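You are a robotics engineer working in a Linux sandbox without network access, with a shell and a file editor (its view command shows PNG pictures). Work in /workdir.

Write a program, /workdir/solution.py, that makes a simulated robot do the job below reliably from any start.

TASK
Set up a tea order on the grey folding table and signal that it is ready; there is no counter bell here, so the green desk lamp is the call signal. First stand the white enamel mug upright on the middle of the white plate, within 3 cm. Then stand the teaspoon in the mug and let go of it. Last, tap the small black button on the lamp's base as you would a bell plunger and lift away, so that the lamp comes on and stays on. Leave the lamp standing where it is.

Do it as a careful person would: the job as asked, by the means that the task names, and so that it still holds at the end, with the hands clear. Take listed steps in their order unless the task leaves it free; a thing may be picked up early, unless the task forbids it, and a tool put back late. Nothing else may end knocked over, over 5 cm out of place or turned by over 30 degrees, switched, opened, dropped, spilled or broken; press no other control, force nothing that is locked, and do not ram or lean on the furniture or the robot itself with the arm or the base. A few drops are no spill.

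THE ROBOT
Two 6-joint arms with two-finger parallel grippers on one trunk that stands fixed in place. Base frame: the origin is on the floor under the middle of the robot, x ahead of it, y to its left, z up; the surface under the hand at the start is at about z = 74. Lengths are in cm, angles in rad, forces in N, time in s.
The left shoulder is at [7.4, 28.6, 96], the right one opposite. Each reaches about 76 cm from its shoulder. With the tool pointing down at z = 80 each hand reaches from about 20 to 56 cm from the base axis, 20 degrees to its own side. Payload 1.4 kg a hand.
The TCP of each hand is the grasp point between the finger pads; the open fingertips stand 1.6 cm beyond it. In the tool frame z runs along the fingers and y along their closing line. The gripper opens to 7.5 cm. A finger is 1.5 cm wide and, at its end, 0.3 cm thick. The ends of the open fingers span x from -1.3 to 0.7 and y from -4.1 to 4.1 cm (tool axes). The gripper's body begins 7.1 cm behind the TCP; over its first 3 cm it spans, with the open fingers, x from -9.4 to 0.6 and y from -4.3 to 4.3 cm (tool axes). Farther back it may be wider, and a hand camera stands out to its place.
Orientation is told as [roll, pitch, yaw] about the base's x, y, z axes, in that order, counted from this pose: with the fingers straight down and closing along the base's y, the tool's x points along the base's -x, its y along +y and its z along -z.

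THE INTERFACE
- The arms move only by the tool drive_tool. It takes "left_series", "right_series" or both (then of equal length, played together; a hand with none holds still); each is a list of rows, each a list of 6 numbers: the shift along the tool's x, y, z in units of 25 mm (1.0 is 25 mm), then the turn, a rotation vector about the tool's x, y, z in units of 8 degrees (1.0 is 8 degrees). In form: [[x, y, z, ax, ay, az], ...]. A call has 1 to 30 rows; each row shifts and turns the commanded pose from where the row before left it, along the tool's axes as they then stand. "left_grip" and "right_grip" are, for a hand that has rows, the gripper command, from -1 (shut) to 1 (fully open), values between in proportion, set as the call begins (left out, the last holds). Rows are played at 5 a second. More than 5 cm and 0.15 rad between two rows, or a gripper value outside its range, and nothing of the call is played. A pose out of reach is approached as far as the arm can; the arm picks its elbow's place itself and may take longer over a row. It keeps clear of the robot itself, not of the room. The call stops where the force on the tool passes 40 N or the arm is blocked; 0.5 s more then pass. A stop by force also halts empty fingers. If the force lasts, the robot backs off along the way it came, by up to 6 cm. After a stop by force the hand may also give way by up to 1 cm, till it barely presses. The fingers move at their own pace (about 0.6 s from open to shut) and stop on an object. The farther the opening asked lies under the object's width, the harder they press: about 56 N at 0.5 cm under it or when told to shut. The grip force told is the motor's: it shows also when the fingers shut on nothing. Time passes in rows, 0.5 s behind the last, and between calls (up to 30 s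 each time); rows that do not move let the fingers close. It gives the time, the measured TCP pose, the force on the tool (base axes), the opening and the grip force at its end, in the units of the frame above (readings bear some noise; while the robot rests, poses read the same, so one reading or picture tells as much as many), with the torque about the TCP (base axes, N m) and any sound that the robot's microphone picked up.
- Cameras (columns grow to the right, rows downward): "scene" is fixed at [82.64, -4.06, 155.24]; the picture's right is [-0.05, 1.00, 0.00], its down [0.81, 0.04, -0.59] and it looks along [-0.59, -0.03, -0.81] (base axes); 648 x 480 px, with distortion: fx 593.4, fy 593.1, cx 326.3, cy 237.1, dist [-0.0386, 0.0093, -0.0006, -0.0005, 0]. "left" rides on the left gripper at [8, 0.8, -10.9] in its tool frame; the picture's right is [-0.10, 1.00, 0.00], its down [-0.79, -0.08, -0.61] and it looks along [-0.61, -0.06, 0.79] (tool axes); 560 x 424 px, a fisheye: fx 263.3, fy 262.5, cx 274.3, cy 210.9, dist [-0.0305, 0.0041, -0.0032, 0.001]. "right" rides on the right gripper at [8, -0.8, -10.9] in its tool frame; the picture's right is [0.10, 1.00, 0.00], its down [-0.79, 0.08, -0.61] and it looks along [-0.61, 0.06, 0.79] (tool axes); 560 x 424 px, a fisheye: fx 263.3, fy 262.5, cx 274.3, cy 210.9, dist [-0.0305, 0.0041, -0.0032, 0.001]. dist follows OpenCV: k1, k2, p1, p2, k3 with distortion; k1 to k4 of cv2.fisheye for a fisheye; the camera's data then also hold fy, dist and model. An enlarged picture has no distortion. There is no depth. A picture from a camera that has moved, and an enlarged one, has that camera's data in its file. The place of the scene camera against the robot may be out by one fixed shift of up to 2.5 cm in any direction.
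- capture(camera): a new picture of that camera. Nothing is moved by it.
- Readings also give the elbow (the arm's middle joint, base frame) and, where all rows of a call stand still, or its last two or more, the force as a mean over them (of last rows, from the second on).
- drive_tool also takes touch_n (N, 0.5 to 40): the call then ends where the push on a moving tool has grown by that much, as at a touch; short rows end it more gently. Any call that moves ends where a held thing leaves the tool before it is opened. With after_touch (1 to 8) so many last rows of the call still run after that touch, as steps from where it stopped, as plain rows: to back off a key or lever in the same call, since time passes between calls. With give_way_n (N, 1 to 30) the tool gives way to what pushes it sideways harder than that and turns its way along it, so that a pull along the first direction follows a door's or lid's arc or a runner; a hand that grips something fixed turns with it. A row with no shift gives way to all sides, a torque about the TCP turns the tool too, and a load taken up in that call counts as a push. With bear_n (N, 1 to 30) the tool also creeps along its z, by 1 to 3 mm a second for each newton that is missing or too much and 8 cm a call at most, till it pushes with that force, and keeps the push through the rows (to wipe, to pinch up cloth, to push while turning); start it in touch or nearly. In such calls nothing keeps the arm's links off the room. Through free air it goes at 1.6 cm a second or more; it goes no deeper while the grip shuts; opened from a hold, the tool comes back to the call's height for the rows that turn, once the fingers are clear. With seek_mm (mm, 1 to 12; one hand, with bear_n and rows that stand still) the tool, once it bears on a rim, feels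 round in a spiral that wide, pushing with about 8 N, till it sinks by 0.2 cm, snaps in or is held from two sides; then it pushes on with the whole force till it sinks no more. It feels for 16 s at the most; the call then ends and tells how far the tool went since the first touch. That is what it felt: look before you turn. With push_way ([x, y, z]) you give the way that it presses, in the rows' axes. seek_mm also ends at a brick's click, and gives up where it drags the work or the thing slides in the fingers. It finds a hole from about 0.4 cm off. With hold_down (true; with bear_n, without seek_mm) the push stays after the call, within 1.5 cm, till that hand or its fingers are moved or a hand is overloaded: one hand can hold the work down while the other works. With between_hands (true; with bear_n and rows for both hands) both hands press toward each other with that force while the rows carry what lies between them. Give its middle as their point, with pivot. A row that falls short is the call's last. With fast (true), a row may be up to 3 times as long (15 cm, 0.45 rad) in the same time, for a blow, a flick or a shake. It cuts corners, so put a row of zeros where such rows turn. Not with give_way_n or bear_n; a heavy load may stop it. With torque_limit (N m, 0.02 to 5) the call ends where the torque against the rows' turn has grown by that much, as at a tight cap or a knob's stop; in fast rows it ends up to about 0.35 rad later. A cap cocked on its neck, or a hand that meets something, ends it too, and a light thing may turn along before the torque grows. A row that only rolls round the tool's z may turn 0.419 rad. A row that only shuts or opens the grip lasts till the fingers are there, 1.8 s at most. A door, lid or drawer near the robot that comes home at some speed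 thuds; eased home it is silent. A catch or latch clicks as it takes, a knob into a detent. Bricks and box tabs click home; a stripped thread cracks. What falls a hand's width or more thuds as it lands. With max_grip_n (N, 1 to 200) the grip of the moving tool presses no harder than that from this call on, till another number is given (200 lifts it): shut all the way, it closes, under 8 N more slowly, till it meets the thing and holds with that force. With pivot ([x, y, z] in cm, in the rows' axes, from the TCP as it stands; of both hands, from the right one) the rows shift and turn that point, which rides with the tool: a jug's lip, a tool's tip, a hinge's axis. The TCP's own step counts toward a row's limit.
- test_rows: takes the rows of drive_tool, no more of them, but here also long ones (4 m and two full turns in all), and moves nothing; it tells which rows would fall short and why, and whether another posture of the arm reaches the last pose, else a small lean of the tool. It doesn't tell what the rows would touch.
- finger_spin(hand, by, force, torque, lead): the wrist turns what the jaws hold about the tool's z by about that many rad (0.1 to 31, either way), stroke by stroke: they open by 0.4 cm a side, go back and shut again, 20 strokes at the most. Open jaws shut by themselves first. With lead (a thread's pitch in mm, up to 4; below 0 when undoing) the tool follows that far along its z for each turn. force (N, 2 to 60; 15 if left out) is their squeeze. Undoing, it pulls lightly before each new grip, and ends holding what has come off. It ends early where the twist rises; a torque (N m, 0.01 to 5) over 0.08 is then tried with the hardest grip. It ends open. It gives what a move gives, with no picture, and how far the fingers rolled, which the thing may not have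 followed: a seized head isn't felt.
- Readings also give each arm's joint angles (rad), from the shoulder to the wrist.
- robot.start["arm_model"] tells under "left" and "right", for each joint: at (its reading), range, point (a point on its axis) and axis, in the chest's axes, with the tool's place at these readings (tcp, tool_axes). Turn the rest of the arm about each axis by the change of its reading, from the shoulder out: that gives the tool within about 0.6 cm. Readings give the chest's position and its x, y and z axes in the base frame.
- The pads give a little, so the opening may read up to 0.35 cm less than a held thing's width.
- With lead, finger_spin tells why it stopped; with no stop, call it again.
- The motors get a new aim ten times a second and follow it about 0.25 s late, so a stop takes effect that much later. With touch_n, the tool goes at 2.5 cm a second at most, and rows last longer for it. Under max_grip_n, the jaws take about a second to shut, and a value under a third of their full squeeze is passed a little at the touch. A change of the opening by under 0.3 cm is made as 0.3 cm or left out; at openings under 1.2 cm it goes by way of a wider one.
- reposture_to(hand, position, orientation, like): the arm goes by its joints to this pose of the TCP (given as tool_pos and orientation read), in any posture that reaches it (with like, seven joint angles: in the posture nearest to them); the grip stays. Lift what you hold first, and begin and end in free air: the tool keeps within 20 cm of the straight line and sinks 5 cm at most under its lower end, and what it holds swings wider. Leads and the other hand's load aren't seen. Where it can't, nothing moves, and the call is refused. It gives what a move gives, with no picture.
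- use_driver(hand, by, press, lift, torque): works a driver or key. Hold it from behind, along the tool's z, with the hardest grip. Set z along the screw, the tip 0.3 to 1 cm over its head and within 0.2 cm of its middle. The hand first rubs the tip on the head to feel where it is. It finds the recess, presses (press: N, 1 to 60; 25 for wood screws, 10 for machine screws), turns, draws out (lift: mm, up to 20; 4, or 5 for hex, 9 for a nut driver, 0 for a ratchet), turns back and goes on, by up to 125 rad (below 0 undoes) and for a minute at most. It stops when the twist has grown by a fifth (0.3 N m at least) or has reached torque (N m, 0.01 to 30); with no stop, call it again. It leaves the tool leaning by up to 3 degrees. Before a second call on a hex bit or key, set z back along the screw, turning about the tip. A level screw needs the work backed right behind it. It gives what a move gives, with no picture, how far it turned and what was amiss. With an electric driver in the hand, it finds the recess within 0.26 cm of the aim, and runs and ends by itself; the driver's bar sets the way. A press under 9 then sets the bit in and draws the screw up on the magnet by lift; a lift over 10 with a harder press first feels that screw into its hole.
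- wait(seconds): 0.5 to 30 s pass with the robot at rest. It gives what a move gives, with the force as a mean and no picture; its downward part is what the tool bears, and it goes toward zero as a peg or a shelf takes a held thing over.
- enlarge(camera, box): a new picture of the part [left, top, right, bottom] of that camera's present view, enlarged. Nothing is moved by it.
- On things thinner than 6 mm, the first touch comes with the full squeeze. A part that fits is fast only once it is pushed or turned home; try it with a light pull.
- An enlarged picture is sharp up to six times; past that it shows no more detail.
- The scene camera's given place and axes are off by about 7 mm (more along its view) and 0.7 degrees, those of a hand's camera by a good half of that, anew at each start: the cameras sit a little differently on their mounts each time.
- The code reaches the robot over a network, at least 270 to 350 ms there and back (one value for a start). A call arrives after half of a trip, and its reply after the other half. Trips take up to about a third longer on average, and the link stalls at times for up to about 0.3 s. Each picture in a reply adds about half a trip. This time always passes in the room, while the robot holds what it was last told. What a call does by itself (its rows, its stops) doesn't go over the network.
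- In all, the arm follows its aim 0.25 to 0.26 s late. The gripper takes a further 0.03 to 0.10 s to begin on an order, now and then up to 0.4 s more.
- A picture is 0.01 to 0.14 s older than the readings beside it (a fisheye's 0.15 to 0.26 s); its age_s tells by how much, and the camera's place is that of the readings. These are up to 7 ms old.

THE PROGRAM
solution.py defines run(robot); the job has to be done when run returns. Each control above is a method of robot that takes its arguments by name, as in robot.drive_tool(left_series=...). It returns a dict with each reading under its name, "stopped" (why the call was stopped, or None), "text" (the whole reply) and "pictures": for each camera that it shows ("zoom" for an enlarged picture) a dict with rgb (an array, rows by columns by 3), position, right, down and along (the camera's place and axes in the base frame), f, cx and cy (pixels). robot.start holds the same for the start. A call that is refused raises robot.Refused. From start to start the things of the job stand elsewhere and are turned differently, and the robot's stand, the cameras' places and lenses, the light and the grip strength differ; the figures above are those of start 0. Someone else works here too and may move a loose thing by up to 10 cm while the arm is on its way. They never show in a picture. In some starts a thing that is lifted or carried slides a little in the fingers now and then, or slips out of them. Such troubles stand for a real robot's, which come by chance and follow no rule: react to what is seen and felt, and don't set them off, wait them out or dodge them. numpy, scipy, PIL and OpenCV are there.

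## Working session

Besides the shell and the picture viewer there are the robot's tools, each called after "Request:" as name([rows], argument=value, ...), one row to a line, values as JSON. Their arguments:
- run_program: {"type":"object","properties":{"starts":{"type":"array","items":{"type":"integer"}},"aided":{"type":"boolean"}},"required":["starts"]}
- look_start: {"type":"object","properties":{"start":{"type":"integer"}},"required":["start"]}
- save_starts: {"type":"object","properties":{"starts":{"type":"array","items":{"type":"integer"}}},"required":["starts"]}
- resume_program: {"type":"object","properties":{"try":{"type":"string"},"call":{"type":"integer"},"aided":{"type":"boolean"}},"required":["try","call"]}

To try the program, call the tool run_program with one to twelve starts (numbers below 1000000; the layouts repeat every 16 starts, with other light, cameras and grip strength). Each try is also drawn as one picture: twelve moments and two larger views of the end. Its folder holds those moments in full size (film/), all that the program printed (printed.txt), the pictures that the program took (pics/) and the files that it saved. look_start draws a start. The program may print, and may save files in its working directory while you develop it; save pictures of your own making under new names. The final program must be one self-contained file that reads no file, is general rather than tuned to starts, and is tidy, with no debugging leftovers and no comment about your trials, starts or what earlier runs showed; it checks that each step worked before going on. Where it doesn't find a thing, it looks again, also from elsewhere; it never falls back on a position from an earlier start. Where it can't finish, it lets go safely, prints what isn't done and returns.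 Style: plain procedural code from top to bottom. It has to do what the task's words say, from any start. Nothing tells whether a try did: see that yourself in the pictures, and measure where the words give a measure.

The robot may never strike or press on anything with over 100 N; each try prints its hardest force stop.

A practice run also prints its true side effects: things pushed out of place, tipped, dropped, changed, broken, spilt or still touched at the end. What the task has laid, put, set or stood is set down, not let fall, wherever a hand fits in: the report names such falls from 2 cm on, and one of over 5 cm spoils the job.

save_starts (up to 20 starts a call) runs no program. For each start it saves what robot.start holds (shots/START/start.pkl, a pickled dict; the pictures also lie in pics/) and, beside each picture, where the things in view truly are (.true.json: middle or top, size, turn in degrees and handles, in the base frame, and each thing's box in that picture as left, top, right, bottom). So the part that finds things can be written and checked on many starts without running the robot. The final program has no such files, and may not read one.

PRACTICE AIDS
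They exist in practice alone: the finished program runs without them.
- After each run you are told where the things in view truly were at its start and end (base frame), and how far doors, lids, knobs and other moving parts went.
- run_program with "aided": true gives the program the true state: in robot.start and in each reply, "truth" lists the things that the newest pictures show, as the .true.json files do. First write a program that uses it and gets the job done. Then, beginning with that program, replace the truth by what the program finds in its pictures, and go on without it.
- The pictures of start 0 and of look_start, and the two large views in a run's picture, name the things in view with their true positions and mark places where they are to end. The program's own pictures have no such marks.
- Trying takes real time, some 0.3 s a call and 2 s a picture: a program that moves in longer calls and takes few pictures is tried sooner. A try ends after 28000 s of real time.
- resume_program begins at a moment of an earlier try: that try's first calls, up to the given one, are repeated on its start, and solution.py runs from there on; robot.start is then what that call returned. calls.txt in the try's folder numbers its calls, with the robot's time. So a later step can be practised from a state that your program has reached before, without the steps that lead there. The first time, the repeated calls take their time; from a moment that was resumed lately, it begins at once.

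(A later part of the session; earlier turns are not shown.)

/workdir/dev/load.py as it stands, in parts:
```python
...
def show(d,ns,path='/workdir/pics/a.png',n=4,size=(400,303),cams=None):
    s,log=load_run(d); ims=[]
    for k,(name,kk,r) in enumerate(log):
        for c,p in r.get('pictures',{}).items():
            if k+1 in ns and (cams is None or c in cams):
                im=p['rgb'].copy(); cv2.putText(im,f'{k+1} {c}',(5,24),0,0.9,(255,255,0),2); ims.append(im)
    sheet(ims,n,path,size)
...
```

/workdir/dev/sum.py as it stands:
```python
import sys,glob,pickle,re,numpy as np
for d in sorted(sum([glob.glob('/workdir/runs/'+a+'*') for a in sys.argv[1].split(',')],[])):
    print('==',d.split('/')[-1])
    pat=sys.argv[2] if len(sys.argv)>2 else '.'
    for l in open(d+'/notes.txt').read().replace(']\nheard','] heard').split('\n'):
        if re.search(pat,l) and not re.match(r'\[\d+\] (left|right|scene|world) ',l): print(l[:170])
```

```bash
cd /workdir && cat src/8_spoon.py src/9_zrun.py && cat dev/p_cycle.py
```

```text
# ---------------------------------------------------------------- step 2: the teaspoon into the mug

def look_for_spoon(job, hand, target, distance, reach, turns):
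    """Look at a place from several sides. Gives the likeliest spoon, and how well the two best views show it."""
    heading = heading_from_shoulder(hand, target)
    pics = [look_at(job, hand, target, distance, heading + turned, 0) for turned in turns]
    spoon, scores = find_spoon(pics, job['world'], target, reach)
    note('spoon', spoon, scores)
    return spoon, np.sort(scores)[-2:]


def inspect_spoon(job, hand):
    """Look at the lying spoon from close by; if it is not there, search round the plate and then farther off."""
    world = job['world']
    last, plate = world['spoon'][:3], world['plate']
    for target, distance, reach in ((last, 22, 14), (plate, 26, 18), (last, 36, 26), ((last + plate) / 2, 42, 36)):
        spoon, scores = look_for_spoon(job, hand, target, distance, reach, (25, -20))
        sure = scores.min() > 0.35 and distance < 25 and np.linalg.norm(spoon[:2] - target[:2]) < 6
        if scores.max() > SPOON_SHOWS and not sure:
            spoon, scores = look_for_spoon(job, hand, spoon[:3], 21, 9, (-45, 0, 45))
        if scores.min() > SPOON_SHOWS:
            world['spoon'] = spoon
            return
    raise Setback('the teaspoon is not to be seen')


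def spoon_grips(world):
    """Poses that pinch the lying spoon's handle with the fingers slanted toward its bowl, and how awkward each is.

    The outer finger is raised a little, so that it cannot catch on the table's edge.
    """
    spoon = world['spoon']
    along, slant, flip = grid(np.arange(-2, 3), np.arange(-25, 51, 5), [0, 1]).T
    place, heading = spoon[:3] + (SPOON_GRIP + along[:, None]) * level(spoon[3]), wrap(spoon[3] + 180 * flip)
    place[:, 2] = ground_under(world, place)
    middle = world['plate'] if off_plate_middle(world, spoon) < RIM['plate'][0] else WORK_AREA
    roll = EDGE_ROLL * np.sign(level(heading + 90) @ (spoon[:3] - middle))
    poses = poses_with(FINGERTIP, place, heading, slant * (1 - 2 * flip), roll)
    return poses, np.abs(slant - 25) / 20 + np.interp(along, [-2, -1, 0, 1, 2], [4, 1.2, 0, 0.7, 3])


def spoon_in_tool(pose, world):
    """The middle, direction and upper side of the lying spoon, in the axes of a pose."""
    (centre,), (along,), (face,) = at_rest(world, world['spoon'][None])
    return np.array([centre - pose[:3], along, face]) @ axes_of(pose)


def poses_in_mug(job, hand, hold, start, headings=range(-170, 171, 10)):
    """Poses that stand a spoon, held in this way, bowl down in the mug, and how awkward each is from a start."""
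    centre, along, _ = hold
    heading, lean, raised = grid(headings, np.arange(10, 41, 5), [0.3, 1.5]).T
    slant = np.degrees(np.arctan2(-along[0], along[2]))
    tip, way = centre + SPOON_HALF * along, np.sign(slant)
    length = np.linalg.norm(tip - FINGERTIP)
    depth = np.minimum(RIM['mug'][1] - MUG_FLOOR - raised, length * np.cos(np.radians(lean)) - 1.5)
    place = job['world']['mug'] + (way * lean / 20)[:, None] * level(heading) - depth[:, None] * UP
    poses = poses_with(tip, place, heading, way * lean - slant)
    cost = np.abs(lean - 22) / 12 + 1.5 * (raised - 0.3)
    for p in (poses, shifted(poses, SPOON_DIP * UP), drawn_back(poses, 5.0)):
        cost += tightness(job, hand, p, 2.0)
    start, above = unwound(hand, start), unwound(hand, shifted(poses, SPOON_DIP * UP))
    for p in np.linspace(start, above, 6)[1:-1]:
        cost += 30 * np.maximum(0.05 - solve_arm(hand, p[:, :3], axes_of(p))[0], 0)
    return poses, cost + np.abs(above[:, 3] - start[3]) / 200


def spoon_hidden(job, hand, poses):
    """A cost for poses from above which the hand could not see the lying spoon."""
    return 3.0 * (sight_gap(job, hand, shifted(poses, 4.0 * UP), job['world']['spoon'][:3]) < 0.2)


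def choose_spoon_grip(job, hand):
    """The grip from which this hand can best go on to stand the spoon in the mug: its cost, pose and opening."""
    job, best = with_other_at_rest(job, hand), (30.0, None, None)
    world = job['world']
    for opening in SPOON_OPENINGS:
        grips, cost = spoon_grips(world)
        from_rim = off_plate_middle(world, grips[:, :3] + axes_of(grips) @ FINGERTIP) - RIM['plate'][0]
        cost += 2 * (SPOON_OPENINGS[0] - opening) + 30 * (np.abs(from_rim + 0.4) < opening / 2 + 0.6)
        cost += spoon_hidden(job, hand, grips)
        for poses in (grips, shifted(grips, 4.0 * UP)):
            cost += np.where(from_rim < 0, tightness(job, hand, poses, opening, touching=('table', 'plate')),
                             tightness(job, hand, poses, opening, touching=('table',)))
        for i in np.argsort(cost):
            if cost[i] < best[0]:
                onward = poses_in_mug(job, hand, spoon_in_tool(grips[i], world), shifted(grips[i], 4.0 * UP))[1]
                best = min(best, (cost[i] + onward.min(), grips[i], opening), key=lambda choice: choice[0])
    return best


def hold_spoon(job, hand, hold):
    job['hold'] = hold
    job['load'][hand] = [(*(hold[0] + place * hold[1]), 1.2) for place in (2.0, 4.0, 6.0)]


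def touch_down_at_spoon(job, hand, pose, opening):
    """Hover over a pose at the spoon, correct it by a last look, and sink until the fingertips press lightly.

    Gives the corrected pose, and how far the command has run ahead of the hand.
    """
    world, seen = job['world'], job['world']['spoon']
    travel(job, hand, shifted(pose, 4.0 * UP), opening)
    spoon, scores = refine_spoon([take(job, hand)], world, seen)
    note('near spoon', spoon, spoon - seen, scores)
    if scores[0] < SPOON_SHOWS:
        raise Setback('the teaspoon is no longer where it was')
    world['spoon'], turned = spoon, spoon[3] - seen[3]
    pose = np.r_[spoon[:3] + turn(np.radians(turned) * UP) @ (pose[:3] - seen[:3]), pose[3] + turned, pose[4:]]
    settle(job, hand, shifted(pose, 2.0 * UP), 0.2)
    return pose, feel_down(job, hand, pose, 1.8)


def slide_spoon_clear(job, hand):
    """Set the shut fingertips in the bowl of a spoon that lies too tight for a grip, and draw it toward free table."""
    world = job['world']
    bowl = world['spoon'][:3] + SPOON_BOWL * level(world['spoon'][3])
    bowl[2] = ground_under(world, bowl) + 0.3
    ways = 6.0 * level(np.arange(0, 360, 20))
    places = [world['plate'][:2], world['lamp'][:2], job['spoon home'][:2]]
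    to_plate, to_lamp, to_home = cdist(places, (bowl + ways)[:, :2])
    way = ways[(np.minimum(np.minimum(to_plate, to_lamp), 17) - 0.5 * to_home).argmax()]
    poses = poses_with(FINGERTIP, bowl, *grid(np.arange(-90, 91, 15), [0, 15]).T)
    note('slide', bowl, way)
    cost = tightness(job, hand, poses, 0.0, touching=('table',)) + spoon_hidden(job, hand, poses)
    lead = touch_down_at_spoon(job, hand, poses[cost.argmin()], 0.0)[1]
    course = np.linspace(0, 1, 7)[:, None] * way
    rise = np.maximum.accumulate(ground_under(world, bowl + course)) - ground_under(world, bowl)
    eased = lead * (off_plate_middle(world, bowl) < RIM['plate'][0])
    move(job, hand, *shifted(np.tile(where(job, hand), (7, 1)), course + (rise + eased)[:, None] * UP), step=0.6)
    move(job, hand, shifted(where(job, hand), 6.0 * UP))
    world['spoon'][:3] += way


def grasp_spoon(job, hand, grip, opening):
    grip, lead = touch_down_at_spoon(job, hand, grip, opening)
    stopped = set_fingers(job, hand, 0.0)
    note('gripped', lead, grip, where(job, hand), opening_of(job, hand))
    if stopped or opening_of(job, hand) > 1.2:
        let_go(job, hand, opening, 6.0)
        raise Setback('the fingers met something other than the teaspoon')
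    job['picked'] = pose = where(job, hand)
    hold_spoon(job, hand, spoon_in_tool(np.r_[pose[:2], grip[2], pose[3:]], job['world']))
    check_still_held(job, hand, 'teaspoon', move(job, hand, shifted(pose, (4.0 + lead) * UP), step=1.0))


def check_spoon_hold(job, hand, pic):
    """Measure in a side view how the spoon sits in the hand; it may have slid along or swung about the fingers."""
    pose = where(job, hand)
    P, R = pose[:3], axes_of(pose)
    centre, along, face = job['hold']
    tries = grid(np.arange(-2, 3.1, 0.5), np.arange(-1.5, 1.51, 0.03), np.arange(-1, 1.1, 0.25))
    swing = Rotation.from_rotvec(tries[:, 1:2] * [0, 1, 0])
    holds = np.array([FINGERTIP + swing.apply(centre - FINGERTIP + tries[:, :1] * along + tries[:, 2:] * face),
                      swing.apply(along), swing.apply(face)])
    scores, plain = spoon_scores([pic], P + holds[0] @ R.T, holds[1] @ R.T, holds[2] @ R.T)
    scores = scores[0] * (0.7 + 0.3 * plain[0])
    best = (scores - np.abs(tries) @ [0.02, 0.12, 0.03]).argmax()
    note('spoon hold', tries[best], scores[best], plain[0, best], np.percentile(scores, [90, 99]), opening_of(job, hand))
    if scores[best] > 0.35:
        hold_spoon(job, hand, holds[:, best])


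def aim_spoon(job, hand):
    """Bring the spoon over the mug while the other hand watches. Gives the pose at which to let go."""
    watcher = OTHER[hand]
    poses, cost = poses_in_mug(job, hand, job['hold'], where(job, hand))
    goal = poses[cost.argmin()]
    travel(job, hand, shifted(goal, SPOON_DIP * UP))
    natural = heading_from_shoulder(watcher, job['world']['mug'])
    side = natural + (goal[3] - natural) % 180 - 90
    look_at(job, watcher, job['world']['mug'] + 8.5 * UP, 28, side, 25, [goal, drawn_back(goal, 5.0)])
    for _ in range(4):
        check_still_held(job, hand, 'teaspoon', move(job, hand, shifted(goal, SPOON_DIP * UP)))
        pics = all_views(job)
        if relocate(job, 'mug', pics) is None or mug_off_middle(job['world']) > FAR_OFF_MIDDLE:
            raise Setback('the mug is not where it was stood')
        check_spoon_hold(job, hand, next(pic for pic in pics if pic['camera'] == watcher))
        poses, cost = poses_in_mug(job, hand, job['hold'], where(job, hand), goal[3] + np.arange(-30, 31, 10))
        goal = poses[(cost + np.abs(poses[:, 3:5] - goal[3:5]).sum(1) / 20).argmin()]
        note('above', shifted(goal, SPOON_DIP * UP), where(job, hand), cost.min())
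        if (np.abs(wrap(shifted(goal, SPOON_DIP * UP) - where(job, hand))) < [1.2, 1.2, 1.5, 4, 4, 4]).all():
            break
    return goal


def put_spoon_in(job, hand):
    """Lower the spoon into the mug and let go; if it meets the rim, lift it and aim again."""
    for _ in range(3):
        goal = aim_spoon(job, hand)
        check_still_held(job, hand, 'teaspoon', move(job, hand, shifted(goal, (SPOON_DIP - 1.5) * UP)))
        if ease_to(job, hand, goal, 12) < 3.0:
            note('down', goal, where(job, hand))
            let_go(job, hand, 2.4, 5.0)
            return
        note('not down', goal, where(job, hand))
        move(job, hand, shifted(goal, SPOON_DIP * UP))
    raise Setback('the teaspoon does not go into the mug')


def slipped_out(job):
    return 'left the tool' in job['reading']['text']


def lay_spoon_back(job, hand):
    """Lay the spoon down where it was taken; if it has slipped out or does so on the way, expect it under the hand.

    The opening cannot settle whether it is still held, for pinched by its faces it is very thin.
    """
    try:
        if not slipped_out(job):
            travel(job, OTHER[hand], REST[OTHER[hand]])
            travel(job, hand, shifted(job['picked'], 5.0 * UP))
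            feel_down(job, hand, job['picked'], 0.4)
            let_go(job, hand, 2.4, 5.0)
            return
    except Setback:
        if not slipped_out(job):
            raise
    pose, job['load'][hand] = where(job, hand), []
    job['world']['spoon'][:2] = (pose[:3] + axes_of(pose) @ job['hold'][0])[:2]


def spoon_stands(job, hand, likely):
    """Look into the mug from several sides, and tell whether the spoon stands in it."""
    world, pics = job['world'], []
    world['spoon stands'] = True
    travel(job, OTHER[hand], REST[OTHER[hand]])
    for turned in (-15, 35, 10, -45):
        pics.append(look_at(job, hand, world['mug'], 24, heading_from_shoulder(hand, world['mug']) + turned, 0))
        if len(pics) > 1 and relocate(job, 'mug', pics[-2:]) is not None:
            shows = standing_spoon_shows(pics[-2:], world['mug'])
            note('spoon shows', shows)
            if shows > (0.22 if likely else 0.34):
                relocate(job, 'plate', pics[-2:])
                return True
    del world['spoon stands']
    return False


def best_spoon_grip(job, favoured=None):
    """The hand that takes the spoon best, and its grip's cost, pose and opening."""
    grips = {hand: choose_spoon_grip(job, hand) for hand in REST}
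    far = {hand: np.linalg.norm(job['world']['spoon'][:3] - SHOULDER[hand]) for hand in REST}
    hand = min(REST, key=lambda hand: grips[hand][0] + far[hand] / 100 - 1.5 * (hand == favoured))
    note('spoon grip', hand, *grips[hand])
    return (hand, *grips[hand])


def stand_spoon_in_mug(job):
    world = job['world']
    world['spoon'] = find_spoon(recorrected(job, job['pics']), world, WORK_AREA, 36)[0]
    job['spoon home'], hand, unseen = world['spoon'].copy(), None, 0
    for _ in range(12):
        hand = OTHER[hand] if unseen else best_spoon_grip(job)[0]
        unseen, put_in = unseen + 1, False
        try:
            travel(job, OTHER[hand], REST[OTHER[hand]])
            inspect_spoon(job, hand)
            unseen = 0
            hand, cost, grip, opening = best_spoon_grip(job, hand)
            travel(job, OTHER[hand], REST[OTHER[hand]])
            if cost > 12:
                slide_spoon_clear(job, hand)
                continue
            grasp_spoon(job, hand, grip, opening)
            put_spoon_in(job, hand)
            put_in = True
        except Setback as setback:
            print('Trying the teaspoon again:', setback)
            if job['load'][hand]:
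                lay_spoon_back(job, hand)
        stands = spoon_stands(job, OTHER[hand], put_in)
        if mug_off_middle(world) > FAR_OFF_MIDDLE:
            world.pop('spoon stands', None)
            stand_mug_on_plate(job)
            stands = stands and spoon_stands(job, OTHER[hand], True)
        if stands:
            return
        if unseen == 4:
            break
    raise Setback('the teaspoon does not stand in the mug')
def new_job(robot):
    return {'robot': robot, 'reading': robot.start, 'world': {}, 'load': {'left': [], 'right': []},
            'errors': {name: 0 * sizes for name, sizes in ERROR_SIZES.items()},
            'sights': [], 'marks': np.zeros((0, 2)), 'mark': {}}


def run(robot):
    job = new_job(robot)
    left_to_do = ['mug on the plate', 'teaspoon in the mug', 'lamp on']
    try:
        survey(job)
        for step in (stand_mug_on_plate, stand_spoon_in_mug, switch_lamp_on):
            step(job)
            print('Done:', left_to_do.pop(0))
    except (Setback, robot.Refused) as setback:
        print('Not done: %s (%s)' % (', '.join(left_to_do), setback))
    for hand in REST:
        try:
            if job['load'][hand]:
                pose = where(job, hand)
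                ease_to(job, hand, shifted(pose, (TABLE - pose[2]) * UP), 10)
                let_go(job, hand, MUG_OPENING, 6.0)
            travel(job, hand, REST[hand])
        except (Setback, robot.Refused) as setback:
            print('The %s hand stays where it is: %s' % (hand, setback))
# practice only: the spoon is lifted, carried and laid back many times, with full and with light squeeze by turns
def _probe(robot):
    job = new_job(robot); survey(job); world = job['world']
    world['spoon'] = find_spoon(recorrected(job, job['pics']), world, WORK_AREA, 36)[0]
    job['spoon home'] = world['spoon'].copy(); out = []; hand = 'left'
    for i in range(12):
        squeeze = [200, 15][i % 2]; stage = 'find'; o = [0, 0]
        try:
            travel(job, OTHER[hand], REST[OTHER[hand]]); inspect_spoon(job, hand)
            fake = dict(job, world=dict(world, mug=world['plate'] + 6.5 * UP))
            cost, grip, opening = choose_spoon_grip(fake, hand)
            if cost > 12: slide_spoon_clear(job, hand); continue
            play(job, hand, [STILL], max_grip_n=squeeze)
            stage = 'lift'; grasp_spoon(job, hand, grip, opening); o[0] = opening_of(job, hand)
            stage = 'carry'; p = where(job, hand)
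            travel(job, hand, p + np.r_[(np.array([38, 8]) - p[:2]) * .5, 12, 0, 0, 0]); play(job, hand, [STILL] * 10); o[1] = opening_of(job, hand)
            stage = 'ok' if o[1] > 0 else 'gone'
        except Setback as s: pass
        out.append('%d:%s(%.2f,%.2f)' % (squeeze, stage, *o))
        if job['load'][hand]: lay_spoon_back(job, hand)
    print(' '.join(out))
```

```bash
cd /workdir && cat src/3_see.py; cat dev/load.py
```

```text
# ---------------------------------------------------------------- pictures

def project(pic, X):
    """The pixels at which a picture shows points."""
    x, y, z = np.moveaxis((X - pic['position']) @ pic['axes'].T, -1, 0)
    k = pic['dist']
    if pic['model'] == 'fisheye':
        r = np.hypot(x, y) + 1e-9
        angle = np.arctan2(r, z)
        a2 = np.minimum(angle * angle, 2.0)
        scale = angle * (1 + a2 * (k[0] + a2 * (k[1] + a2 * (k[2] + a2 * k[3])))) / r
        u, v = x * scale, y * scale
    else:
        u, v = x / np.maximum(z, 1.0), y / np.maximum(z, 1.0)
        r2 = np.minimum(u * u + v * v, 2.0)
        scale = 1 + r2 * (k[0] + r2 * (k[1] + r2 * k[4]))
        u, v = (u * scale + 2 * k[2] * u * v + k[3] * (r2 + 2 * u * u),
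                v * scale + 2 * k[3] * u * v + k[2] * (r2 + 2 * v * v))
    return np.stack([pic['f'] * u + pic['cx'], pic['fy'] * v + pic['cy']], -1)


def prepare(raw, camera, reading):
    """A picture with its maps of brightness, warmth, greenness and mottle, placed as the robot tells."""
    log = np.log(cv2.GaussianBlur(raw['rgb'].astype(np.float32), (0, 0), 0.7) + 8)
    red, green, blue = log[..., 0], log[..., 1], log[..., 2]
    mottle = np.minimum(np.sqrt(np.abs(cv2.cornerMinEigenVal(log.mean(2), 7))) / MOTTLED, 1)
    pic = {'camera': camera, 'f': raw['f'], 'fy': raw.get('fy', raw['f']), 'cx': raw['cx'], 'cy': raw['cy'],
           'model': raw.get('model'), 'dist': raw.get('dist', np.zeros(5)),
           'position': np.array(raw['position'], float), 'axes': np.array([raw['right'], raw['down'], raw['along']]),
           'maps': np.dstack([log.mean(2), red - blue, green - (red + blue) / 2, mottle])}
    pic['told'], pic['light'] = (pic['position'], pic['axes']), np.percentile(pic['maps'][..., 0], 85)
    if camera != 'scene':
        pose = read_pose(reading, camera)
        pic['tool'], pic['opening'] = (pose[:3], axes_of(pose)), reading[camera + '_opening']
        pic['levers'] = joint_levers(camera, pose[None, :3], axes_of(pose[None]))[0]
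    return pic


def corrected(pic, errors):
    """The picture with its camera where the calibration puts it."""
    position, axes = pic['told']
    error = errors[pic['camera']]
    if pic['camera'] == 'scene':
        return dict(pic, position=position + error[:3], axes=axes @ turn(error[3:]).T)
    P, R = pic['tool']
    off = error[:9] @ pic['levers']
    spin = turn(off[3:])
    return dict(pic, position=P + off[:3] + spin @ (position + R @ error[9:12] - P),
                axes=axes @ (spin @ turn(R @ error[12:])).T, hand=(P + off[:3], spin @ R))


def at_pixels(image, px):
    """Values of an image at any array of pixels."""
    n = px[..., 0].size
    flat = np.resize(px.astype(np.float32), (n // 1024 + 1, 1024, 2))
    values = cv2.remap(image, flat, None, cv2.INTER_LINEAR, borderMode=cv2.BORDER_REPLICATE)
    return values.reshape((-1,) + image.shape[2:])[:n].reshape(px.shape[:-1] + image.shape[2:])


def in_view(pic, px):
    return ((px > 3) & (px < np.array(pic['maps'].shape[1::-1]) - 4)).all(-1)


def top_view(pic, centre, half, cell):
    """The maps resampled on a level square, with x along the rows and y along the columns."""
    steps = np.arange(-half, half + 1) * cell
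    X = (grid(steps, steps, [0]) + centre).reshape(len(steps), len(steps), 3)
    return at_pixels(pic['maps'], project(pic, X)), X


def pixels_per_cm(pic, X):
    return pic['f'] / np.linalg.norm(X - pic['position'], axis=-1)


# ---------------------------------------------------------------- the rims of plate and mug

def vote_for_rim(pic, kind, centre, reach):
    """The place within reach of centre where a level rim of this kind fits the picture best."""
    radius, cell = RIM[kind][0], 0.35
    slack = 0.12 * radius
    half, pad = int(reach / cell), int((radius + slack) / cell) + 4
    view, X = top_view(pic, centre, half + pad, cell)
    votes = np.zeros((2 * half + 1, 2 * half + 1))
    for u in level(np.arange(0, 360, 11.25)):
        gap = max(0.45, 2.2 / np.linalg.norm(project(pic, centre + u) - project(pic, centre))) / cell
        inner, outer = (cv2.warpAffine(view, np.array([[1, 0, s * gap * u[1]], [0, 1, s * gap * u[0]]]),
                                       view.shape[:2], borderMode=cv2.BORDER_REPLICATE) for s in (1, -1))
        if kind == 'mug':
            edge = (np.minimum(inner[..., 0], outer[..., 0]) - view[..., 0]) / 0.3
            edge = np.minimum(edge, 1) * np.clip((inner[..., 1] - view[..., 1]) / 0.05, 0, 1)
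        else:
            step = inner - outer
            edge = np.minimum(step[..., 1] / 0.1, step[..., 0] / 0.1 + 1) * (step[..., 1] < 0.3)
        edge = np.clip(edge, 0, 1) * (np.abs(inner[..., 2]) < 0.15)
        best = 0
        for off in np.arange(-slack, slack + 0.01, 0.3):
            i, j = np.round(pad + u[:2] * (radius + off) / cell).astype(int)
            best = np.maximum(best, edge[i:i + len(votes), j:j + len(votes)] * (1 - 0.25 * abs(off) / slack))
        votes += best
    i, j = np.unravel_index(votes.argmax(), votes.shape)
    return X[pad + i, pad + j]


def rim_points(kind, rim):
    """Points round a rim, which is given as its centre and its turn about x and y."""
    return rim[:3] + RIM[kind][0] * level(np.arange(0, 360, 5)) @ turn([rim[3], rim[4], 0]).T


def rim_edges(pic, kind, rim, span):
    """Search across an expected rim: which of its points show an edge, at which pixel, and the way across."""
    X = rim_points(kind, rim)
    px = project(pic, X)
    across = unit((np.roll(px, -1, 0) - np.roll(px, 1, 0))[:, ::-1] * [1, -1] + 1e-9)
    across *= np.sign(((px - px.mean(0)) * across).sum())
    scale = pixels_per_cm(pic, X)[:, None]
    width = np.maximum(0.4 * scale, 2.2)
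    steps = np.linspace(-1, 1, 61) * np.maximum(span * scale, 2.5)

    def beside(off):
        return at_pixels(pic['maps'], px[:, None] + (steps + off)[..., None] * across[:, None])

    inner, middle, outer = beside(-width), beside(0), beside(width)
    if kind == 'mug':
        edge = (np.minimum(inner, outer) - middle)[..., 0] / 0.4
        edge *= np.maximum(inner, outer)[..., 1] > middle[..., 1] + 0.02
    else:
        step = beside(-1.3) - beside(1.3)
        edge = np.minimum(step[..., 0], 1.0) / 0.4 + step[..., 1] / 0.15
        edge *= (np.abs(inner[..., 2]) < 0.15) & ((inner - outer)[..., 0] > -0.15)
    top = edge.max(1)
    near = np.abs(steps - np.take_along_axis(steps, edge.argmax(1)[:, None], 1)) < width
    weight = np.clip(edge - 0.6 * top[:, None], 0, None) * near
    px = px + across * ((weight * steps).sum(1) / (weight.sum(1) + 1e-9))[:, None]
    which = np.flatnonzero((top > 0.3) & in_view(pic, px))
    return which, px[which], across[which]


def fit_rim(pics, kind, rim, leeway):
    """Fit a rim to pictures, starting from rim and straying from it by about leeway.

    Gives the rim, the share of it that each picture shows, and the edges found in each.
    """
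    expected, radius = np.array(rim, float), RIM[kind][0]
    for span in (0.5 + 0.1 * radius, 0.3 + 0.06 * radius, 0.5, 0.35):
        edges = [rim_edges(pic, kind, rim, span) for pic in pics]

        def misfits(rim):
            X = rim_points(kind, rim)
            return [((project(pic, X[which]) - px) * across).sum(1) for pic, (which, px, across) in zip(pics, edges)]

        rim = least_squares(lambda r: np.concatenate(misfits(r) + [(r - expected) / leeway]), rim,
                            loss='cauchy', f_scale=2 * span, max_nfev=20).x
    near = [np.abs(m) < max(0.8, 0.1 * pixels_per_cm(pic, rim[:3])) for pic, m in zip(pics, misfits(rim))]
    edges = [tuple(part[good] for part in edge) for edge, good in zip(edges, near)]
    return rim, np.array([good.sum() / 72 for good in near]), edges


def standing_rim(kind, place):
    return np.array([place[0], place[1], TABLE + RIM[kind][1], 0.0, 0.0])


# ---------------------------------------------------------------- the lamp and its button

def lamp_surface():
    """Points just inside the green surfaces of the lamp, in its own frame."""
    ring = level(np.arange(0, 360, 30))
    points = [8.3 * ring + 0.9 * UP, 8.3 * level(np.arange(15, 360, 30)) + 0.9 * UP, 4.0 * ring[::2] + 2 * UP]
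    for a, b, _, radius in LAMP_SHADE:
        axis = unit(np.subtract(b, a))
        u = unit(np.cross(axis, UP))
        points.append(b - 0.4 * axis + (radius - 0.4) * ring[:, :2] @ [u, np.cross(axis, u)])
    return np.vstack(points + [LAMP_SHADE[0][0]])


def find_lamp(pics):
    """The lamp's [x, y, heading] that puts most of its surface on green, or None."""
    surface = lamp_surface()
    greens = [((pic['maps'][..., 2] > 0.2) & (pic['maps'][..., 1] > 0.25)).astype(np.float32) for pic in pics]
    tries = grid(np.arange(25, 85, 3.0), np.arange(-45, 45, 3.0), np.arange(-180, 180, 30))
    for step in (3.0, 1.2, 0.5, 0.2):
        c, s = level(tries[:, 2, None])[..., 0], level(tries[:, 2, None])[..., 1]
        X = np.stack([tries[:, :1] + c * surface[:, 0] - s * surface[:, 1],
                      tries[:, 1:2] + s * surface[:, 0] + c * surface[:, 1], TABLE + surface[:, 2] + 0 * c], -1)
        shares = []
        for pic, green in zip(pics, greens):
            px = project(pic, X)
            soft = cv2.GaussianBlur(green, (0, 0), 0.5 * step * pixels_per_cm(pic, X.mean((0, 1))))
            shares.append((at_pixels(soft, px) * in_view(pic, px)).mean(1))
        best = np.sum(shares, 0).argmax()
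        lamp = tries[best]
        around = np.linspace(-1.2, 1.2, 7) * step
        tries = lamp + grid(around, around, 7 * around)
    return lamp if np.max(shares, 0)[best] > 0.3 else None


def find_button(pic, near, reach):
    """Where the picture shows a dark spot of the button's size ringed by green, or None."""
    cell = 0.08
    view, X = top_view(pic, near, int(reach / cell), cell)
    green = view[..., 2] > 0.25
    if green.mean() < 0.1:
        return None
    dull = (view[..., 2] < 0.5 * np.median(view[..., 2][green])).astype(np.uint8)
    count, labels, stats, _ = cv2.connectedComponentsWithStats(dull)
    for k in range(1, count):
        left, top, width, height, area = stats[k]
        inside = min(left, top) > 0 and max(left + width, top + height) < len(view)
        if inside and 1.5 < area * cell ** 2 < 6.5 and max(width, height) * cell < 4.0:
            if np.median(view[..., 0][labels == k]) < np.median(view[..., 0][green]):
                return X[labels == k].mean(0)
    return None


# ---------------------------------------------------------------- the mug's handle and the teaspoon

def stands_out(pic, *points):
    """How the first points differ from both of the others (zero where they do not show), and the others' brightness."""
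    px = [project(pic, X) for X in points]
    on, a, b = (at_pixels(pic['maps'], p) for p in px)
    apart = on - np.clip(on, np.minimum(a, b), np.maximum(a, b))
    shows = in_view(pic, px[1]) & in_view(pic, px[2]) & (on[..., 2] < 0.3)
    return apart * shows[..., None], np.concatenate([a[..., 0], b[..., 0]], -1)


def find_handle(pics, mug):
    """The heading of the mug's handle, and how clearly it shows."""
    headings = np.arange(-180, 180, 3.0)
    X = mug + HANDLE[:, :1] * level(headings)[:, None] - HANDLE[:, 1:] * UP
    across = 1.2 * level(headings + 90)[:, None]
    score = 0
    for pic in pics:
        apart, _ = stands_out(pic, X, X + across, X - across)
        score += np.clip(apart[..., 0] / 0.25 + apart[..., 1] / 0.1, 0, 1).mean(1)
    score = sum(np.roll(score, k) for k in range(-2, 3)) / 5
    return headings[score.argmax()], score.max()


def spoon_scores(pics, centres, along, face):
    """How well spoons with these middles, directions and upper sides show, and how like the table it is beside them."""
    place, height, half_width = np.vstack([SPOON, BEYOND_SPOON]).T
    spine = centres[:, None] + place[:, None] * along[:, None] + (height[:, None] - SPOON_MIDDLE) * face[:, None]
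    beyond = np.abs(place) > SPOON_HALF
    bowl, handle = (place > 2) & ~beyond, (place < 2) & ~beyond
    scores, plain = [], []
    for pic in pics:
        across = unit(np.cross(spine - pic['position'], along[:, None]))
        facing = np.abs((across * np.cross(face, along)[:, None]).sum(-1))
        width = (half_width * np.maximum(facing, 0.3))[..., None]
        side = (width + np.maximum(0.3, 2.5 / pixels_per_cm(pic, spine))[..., None]) * across
        on = spine + np.array([-0.6, 0, 0.6])[:, None, None, None] * width * across
        apart, beside = stands_out(pic, on, spine + side, spine - side)
        clear = np.clip(np.abs(apart[..., 0]) / 0.5 + np.maximum(apart[..., 1], 0) / 0.15, 0, 1)
        ends = 1 - 0.7 * clear[..., beyond].max(0).mean(1)
        uneven = np.abs(beside - np.median(beside, 1, keepdims=True)).mean(1)
        plain.append(np.clip((beside.mean(1) - pic['light'] + 1.2) / 0.5, 0, 1) / (1 + (uneven / 0.45) ** 2))
        scores.append(np.sqrt(clear[..., bowl].mean((0, 2)) * clear[..., handle].mean((0, 2))) * ends)
    return np.array(scores), np.array(plain)


def bowl_places(pics, centre, reach, count):
    """The places on the table where the pictures show small mottled spots in light surroundings."""
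    cell, spots = 0.4, 0
    for pic in pics:
        view, X = top_view(pic, np.r_[centre[:2], TABLE + 1.1], int(reach / cell) + 12, cell)
        spot = cv2.GaussianBlur(view[..., 3], (0, 0), 2.0) - 1.5 * cv2.GaussianBlur(view[..., 3], (0, 0), 7.0)
        light = np.clip((cv2.blur(view[..., 0], (17, 17)) - pic['light'] + 1.2) / 0.6, 0, 1)
        spots += np.maximum(spot, 0) * light * in_view(pic, project(pic, X)) * (cv2.blur(view[..., 2], (9, 9)) < 0.2)
    spots, X = spots[12:-12, 12:-12], X[12:-12, 12:-12]
    peaks = (spots == cv2.dilate(spots, np.ones((9, 9)))) & (X[..., 0] < FARTHEST)
    return X[peaks][np.argsort(-spots[peaks])[:count]]


def at_rest(world, spoons):
    """The middles, directions and upper sides of lying spoons, each given as [x, y, z, heading toward the bowl]."""
    way, (place, height, _) = level(spoons[:, 3]), SPOON[SPOON[:, 0] < 2].T
    bowl = ground_under(world, spoons[:, :3] + SPOON_BOWL * way)
    handle = ground_under(world, spoons[:, None, :3] + place[:, None] * way[:, None]) - (height - height[0])
    slope = ((bowl[:, None] - handle) / (SPOON_BOWL - place)).min(1)
    along = unit(way + slope[:, None] * UP)
    return np.c_[spoons[:, :2], bowl - slope * SPOON_BOWL + SPOON_MIDDLE], along, np.cross(along, np.cross(UP, way))


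def lying_spoon_scores(pics, world, spoons):
    """How well each picture shows each lying spoon, with the mottled shine of its bowl."""
    centres, along, face = at_rest(world, spoons)
    offsets = grid(SPOON_BOWL + np.array([-1.1, 0, 1.1]), [-0.7, 0, 0.7])[:, :, None, None]
    bowl = centres + offsets[:, 0] * along + offsets[:, 1] * np.cross(face, along)
    mottle = np.array([at_pixels(pic['maps'], project(pic, bowl))[..., 3].mean(0) for pic in pics])
    return np.multiply(*spoon_scores(pics, centres, along, face)) * mottle


def refine_spoon(pics, world, spoon):
    for step in (0.5, 0.25, 0.12):
        around = np.arange(-2, 3) * step
        tries = grid(1.5 * around, around, 7 * around)
        spoons = spoon + np.c_[tries[:, :1] * level(spoon[3]) + tries[:, 1:2] * level(spoon[3] + 90), tries[:, 2]]
        scores = lying_spoon_scores(pics, world, spoons)
        best = (scores ** 2).sum(0).argmax()
        spoon = spoons[best]
    return np.r_[at_rest(world, spoon[None])[0][0], spoon[3]], scores[:, best]


def find_spoon(pics, world, centre, reach):
    """The lying spoon within reach of centre that fits best, and how well each picture shows it."""
    found = []
    for bowl in bowl_places(pics, centre, reach, 10):
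        tries = grid([-0.6, 0, 0.6], [-0.6, 0, 0.6], [0], np.arange(-180, 180, 4))
        spoons = np.c_[bowl + tries[:, :3] - SPOON_BOWL * level(tries[:, 3]), tries[:, 3]]
        spoon = spoons[(lying_spoon_scores(pics, world, spoons) ** 2).sum(0).argmax()]
        found += [refine_spoon(pics, world, spoon), refine_spoon(pics, world, spoon + [0, 0, 0, 180])]
    return max(found, key=lambda f: f[1].sum())


def standing_spoon_shows(pics, mug):
    """How clearly all pictures show the mug's dark blue rim broken at one place, and a handle leaning across there."""
    heading, skew, lean = grid(np.arange(0, 360, 2.5), np.arange(-45, 46, 9), np.arange(16, 49, 8)).T
    along = unit(np.tan(np.radians(lean))[:, None] * level(heading + skew) + UP)[:, None]
    handle = 3.8 * level(heading)[:, None] + np.array([-3.0, -2.2, -1.4, 1.2, 2.0, 2.8, 3.6])[:, None] * along
    breaks, streaks = [], []
    for pic in pics:
        rim = fit_rim([pic], 'mug', np.r_[mug, 0, 0], np.array([0.5, 0.5, 0.5, 0.05, 0.05]))[0]
        X = rim[:3] + (rim_points('mug', rim) - rim[:3]) * np.linspace(0.92, 1.08, 9)[:, None, None]
        tones = at_pixels(pic['maps'], project(pic, X))[..., :2]
        line = tones.min(0)
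        paler = (line - np.maximum(np.roll(line, 4, 0), np.roll(line, -4, 0))) / np.median(tones.max(0) - line, 0)
        breaks.append(maximum_filter1d(paler.max(1), 3, mode='wrap'))
        spine = rim[:3] + handle
        across = 0.75 * unit(np.cross(spine - pic['position'], along))
        apart, _ = stands_out(pic, spine, spine + across, spine - across)
        streaks.append(np.minimum(np.abs(apart[..., 0]) / 0.15, 1).mean(1))
    return (np.minimum(np.min(breaks, 0), 0.7) * np.min(streaks, 0).reshape(72, -1).max(1)).max()


def glow(pics, lamp):
    """For each picture, how bright and warm it shows points of the table that the lamp shines on."""
    around = np.linspace(-9, 9, 9)
    X = lamp_point(lamp, LIT_SPOT + grid(around, around, [0]))
    pixels = [project(pic, X) for pic in pics]
    return np.array([at_pixels(pic['maps'], px)[:, :2].sum(1) * in_view(pic, px) for pic, px in zip(pics, pixels)])
import sys,glob; sys.path.insert(0,'/workdir/dev')
from util import load_pic,truth,start,dots,circ,pickle,os,json
from util import grid as sheet
for _f in sorted(glob.glob('/workdir/src/[0-9]_*.py')): exec(compile(open(_f).read(),_f,'exec'))
np.set_printoptions(linewidth=200,suppress=True)
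def load_run(d):
    d=sorted(glob.glob('/workdir/runs/'+d+'*'))[0] if not os.path.isdir(d) else d
    s,log=pickle.load(open(d+'/log.pkl','rb'))
    for c,p in s['pictures'].items(): p['rgb']=cv2.imread(f'{d}/pics/000_{c}.png')[:,:,::-1].copy()
    files=iter(sorted([f for f in glob.glob(d+'/pics/*.png') if not os.path.basename(f).startswith('000')],key=lambda f:int(os.path.basename(f).split('_')[0])))
    for name,k,r in log:
        for c,p in r.get('pictures',{}).items():
            f=next(files,None)
            if f: assert f.endswith(c+'.png'); p['rgb']=cv2.imread(f)[:,:,::-1].copy()
    return s,log
class Done(BaseException): pass
class Replay:
    class Refused(Exception): pass
    def __init__(s,d,upto=None,strict=True): s.start,s.log=load_run(d); s.n=0; s.upto=upto or len(s.log)
    def __getattr__(s,name):
        def g(**k):
            if s.n>=s.upto: raise Done()
            n,kk,r=s.log[s.n]
            if n!=name: raise Done(f'call {s.n+1}: {name} vs {n}')
            s.n+=1; return r
        return g
def show(d,ns,path='/workdir/pics/a.png',n=4,size=(400,303),cams=None):
    s,log=load_run(d); ims=[]
    for k,(name,kk,r) in enumerate(log):
        for c,p in r.get('pictures',{}).items():
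            if k+1 in ns and (cams is None or c in cams):
                im=p['rgb'].copy(); cv2.putText(im,f'{k+1} {c}',(5,24),0,0.9,(255,255,0),2); ims.append(im)
    sheet(ims,n,path,size)
def note(*a): print(*[np.round(np.asarray(x,float),2).tolist() if isinstance(x,(np.ndarray,float,np.floating)) else x for x in a])
def true_job(i):
    class R: start=start(i)
    job=new_job(R); T=truth(i); w=job['world']
    w.update(lamp=np.r_[T['desk lamp']['centre'][:2],0],plate=np.r_[T['side plate']['centre'][:2],75.9],mug=np.r_[T['enamel mug']['centre'][:2],81.8],handle=-90.,button=np.r_[T['lamp button']['centre'][:2],77])
    job['reading']=dict(R.start)
    for h in REST: put(job,h,REST[h])
    return job,T
def put(job,h,p): job['reading'][h+'_tool_pos']=p[:3]; job['reading'][h+'_orientation']=Rotation.from_matrix(axes_of(p)@TOOL_DOWN).as_euler('xyz')
```

```bash
cd /workdir && cat > dev/t70.py <<'E'
exec(open('/workdir/dev/load.py').read())
show('036_start1313',[143,145,153,155,178,180,254,256],n=4,size=(480,363))
E
python3 dev/t70.py; ls runs/036_start1313*; python3 dev/sum.py 036_start1313 'spoon|slide|STOP|find|gripped' | head -50; cat runs/036_start1313*/printed.txt | tail -3
```

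```text
calls.txt
film
film.png
log.pkl
notes.txt
pics
printed.txt
solution.py
== 036_start1313
[27] spoon [32.17, 24.4, 74.7, 2.66] [0.68, 0.67]
[31] near spoon [31.24, 22.78, 74.7, -9.52] [-0.94, -1.62, 0.0, -12.18] [0.04]
[37] spoon [32.65, 17.21, 74.7, -3.16] [0.67, 0.64]
[43] spoon [32.65, 17.24, 74.7, -3.84] [0.54, 0.58, 0.61]
[47] near spoon [32.82, 17.11, 74.7, -3.0] [0.17, -0.13, 0.0, 0.84] [0.47]
[55] gripped 0.73 [30.45, 17.05, 75.53, -3.0, 10.0, 7.0] [30.54, 16.84, 75.41, -3.18, 9.63, 6.53] 0.61
[73] spoon [32.28, 16.99, 74.7, -4.0] [0.56, 0.49]
[77] near spoon [32.09, 16.89, 74.7, -6.66] [-0.19, -0.1, 0.0, -2.66] [0.44]
[86] gripped 1.04 [27.99, 17.18, 75.54, -6.66, 0.0, 7.0] [28.07, 16.91, 75.34, -6.49, 0.08, 6.32] 0.68
[104] spoon [31.2, 16.59, 74.7, -10.32] [0.15, 0.3]
[110] spoon [31.14, 16.74, 74.7, -10.59] [0.23, 0.18, 0.16]
[114] spoon [32.73, 16.36, 74.7, 346.25] [0.3, 0.14]
[120] spoon [31.34, 16.72, 74.7, 350.59] [0.19, 0.26, 0.18]
[124] spoon [30.59, 16.66, 74.7, 349.82] [0.21, 0.32]
[130] spoon [31.47, 16.61, 74.7, -11.5] [0.22, 0.16, 0.21]
[134] spoon [30.56, 16.77, 74.7, -9.75] [0.19, 0.28]
[140] spoon [31.39, 16.66, 74.7, -11.93] [0.2, 0.19, 0.18]
[145] spoon [29.9, 15.01, 74.7, 7.66] [0.21, 0.21]
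[149] spoon [32.14, 16.53, 74.7, 347.16] [0.29, 0.13]
[155] spoon [31.4, 16.69, 74.7, 350.68] [0.22, 0.23, 0.19]
[159] spoon [30.83, 16.55, 74.7, -9.75] [0.21, 0.28]
[165] spoon [32.23, 16.04, 74.7, 343.16] [0.18, 0.26, 0.14]
[169] spoon [30.72, 16.62, 74.7, -9.75] [0.13, 0.32]
[175] spoon [31.93, 16.25, 74.7, -14.16] [0.18, 0.22, 0.17]
[180] spoon [30.08, 14.96, 75.06, 7.59] [0.19, 0.23]
[184] spoon [32.0, 16.56, 74.7, -14.59] [0.27, 0.11]
[190] spoon [31.45, 16.71, 74.7, 350.25] [0.21, 0.22, 0.17]
[194] spoon [30.39, 16.67, 74.7, 351.0] [0.21, 0.34]
[200] spoon [31.94, 16.34, 74.7, 345.07] [0.16, 0.22, 0.18]
[204] spoon [30.18, 16.72, 74.7, -8.84] [0.17, 0.29]
[210] spoon [31.57, 16.47, 74.7, -14.66] [0.18, 0.18, 0.22]
[215] spoon [30.08, 16.69, 74.7, 346.75] [0.17, 0.24]
[221] spoon [31.67, 16.48, 74.7, 346.59] [0.15, 0.19, 0.17]
[225] spoon [32.64, 16.35, 74.7, -14.59] [0.3, 0.13]
[231] spoon [31.27, 16.7, 74.7, 350.59] [0.24, 0.24, 0.18]
[235] spoon [30.47, 16.62, 74.7, -9.75] [0.21, 0.28]
[241] spoon [32.0, 16.28, 74.7, 344.91] [0.17, 0.2, 0.2]
[245] spoon [30.35, 16.79, 74.7, -9.68] [0.19, 0.31]
[251] spoon [31.01, 16.72, 74.7, 349.75] [0.23, 0.2, 0.2]
[256] spoon [30.45, 15.01, 75.09, 12.0] [0.2, 0.2]
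[260] spoon [32.34, 16.41, 74.7, -12.84] [0.29, 0.14]
[266] spoon [31.19, 16.64, 74.7, 348.68] [0.19, 0.23, 0.19]
[270] spoon [30.63, 16.54, 74.7, -9.75] [0.18, 0.34]
[276] spoon [30.93, 16.65, 74.7, -9.91] [0.24, 0.17, 0.18]
[280] spoon [30.8, 16.62, 74.7, 346.32] [0.13, 0.3]
[286] spoon [32.17, 16.28, 74.7, 345.75] [0.16, 0.2, 0.18]
[291] spoon [30.61, 16.67, 74.7, -14.18] [0.15, 0.25]
[297] spoon [30.95, 16.72, 74.7, -9.75] [0.2, 0.19, 0.19]
[301] spoon [32.13, 16.49, 74.7, 347.09] [0.31, 0.15]
200:lift(0.00,0.00) 15:ok(0.61,0.61) 200:ok(0.71,0.68) 15:find(0.00,0.00) 200:find(0.00,0.00) 15:find(0.00,0.00) 200:find(0.00,0.00) 15:find(0.00,0.00) 200:find(0.00,0.00) 15:find(0.00,0.00) 200:find(0.00,0.00) 15:find(0.00,0.00)
```

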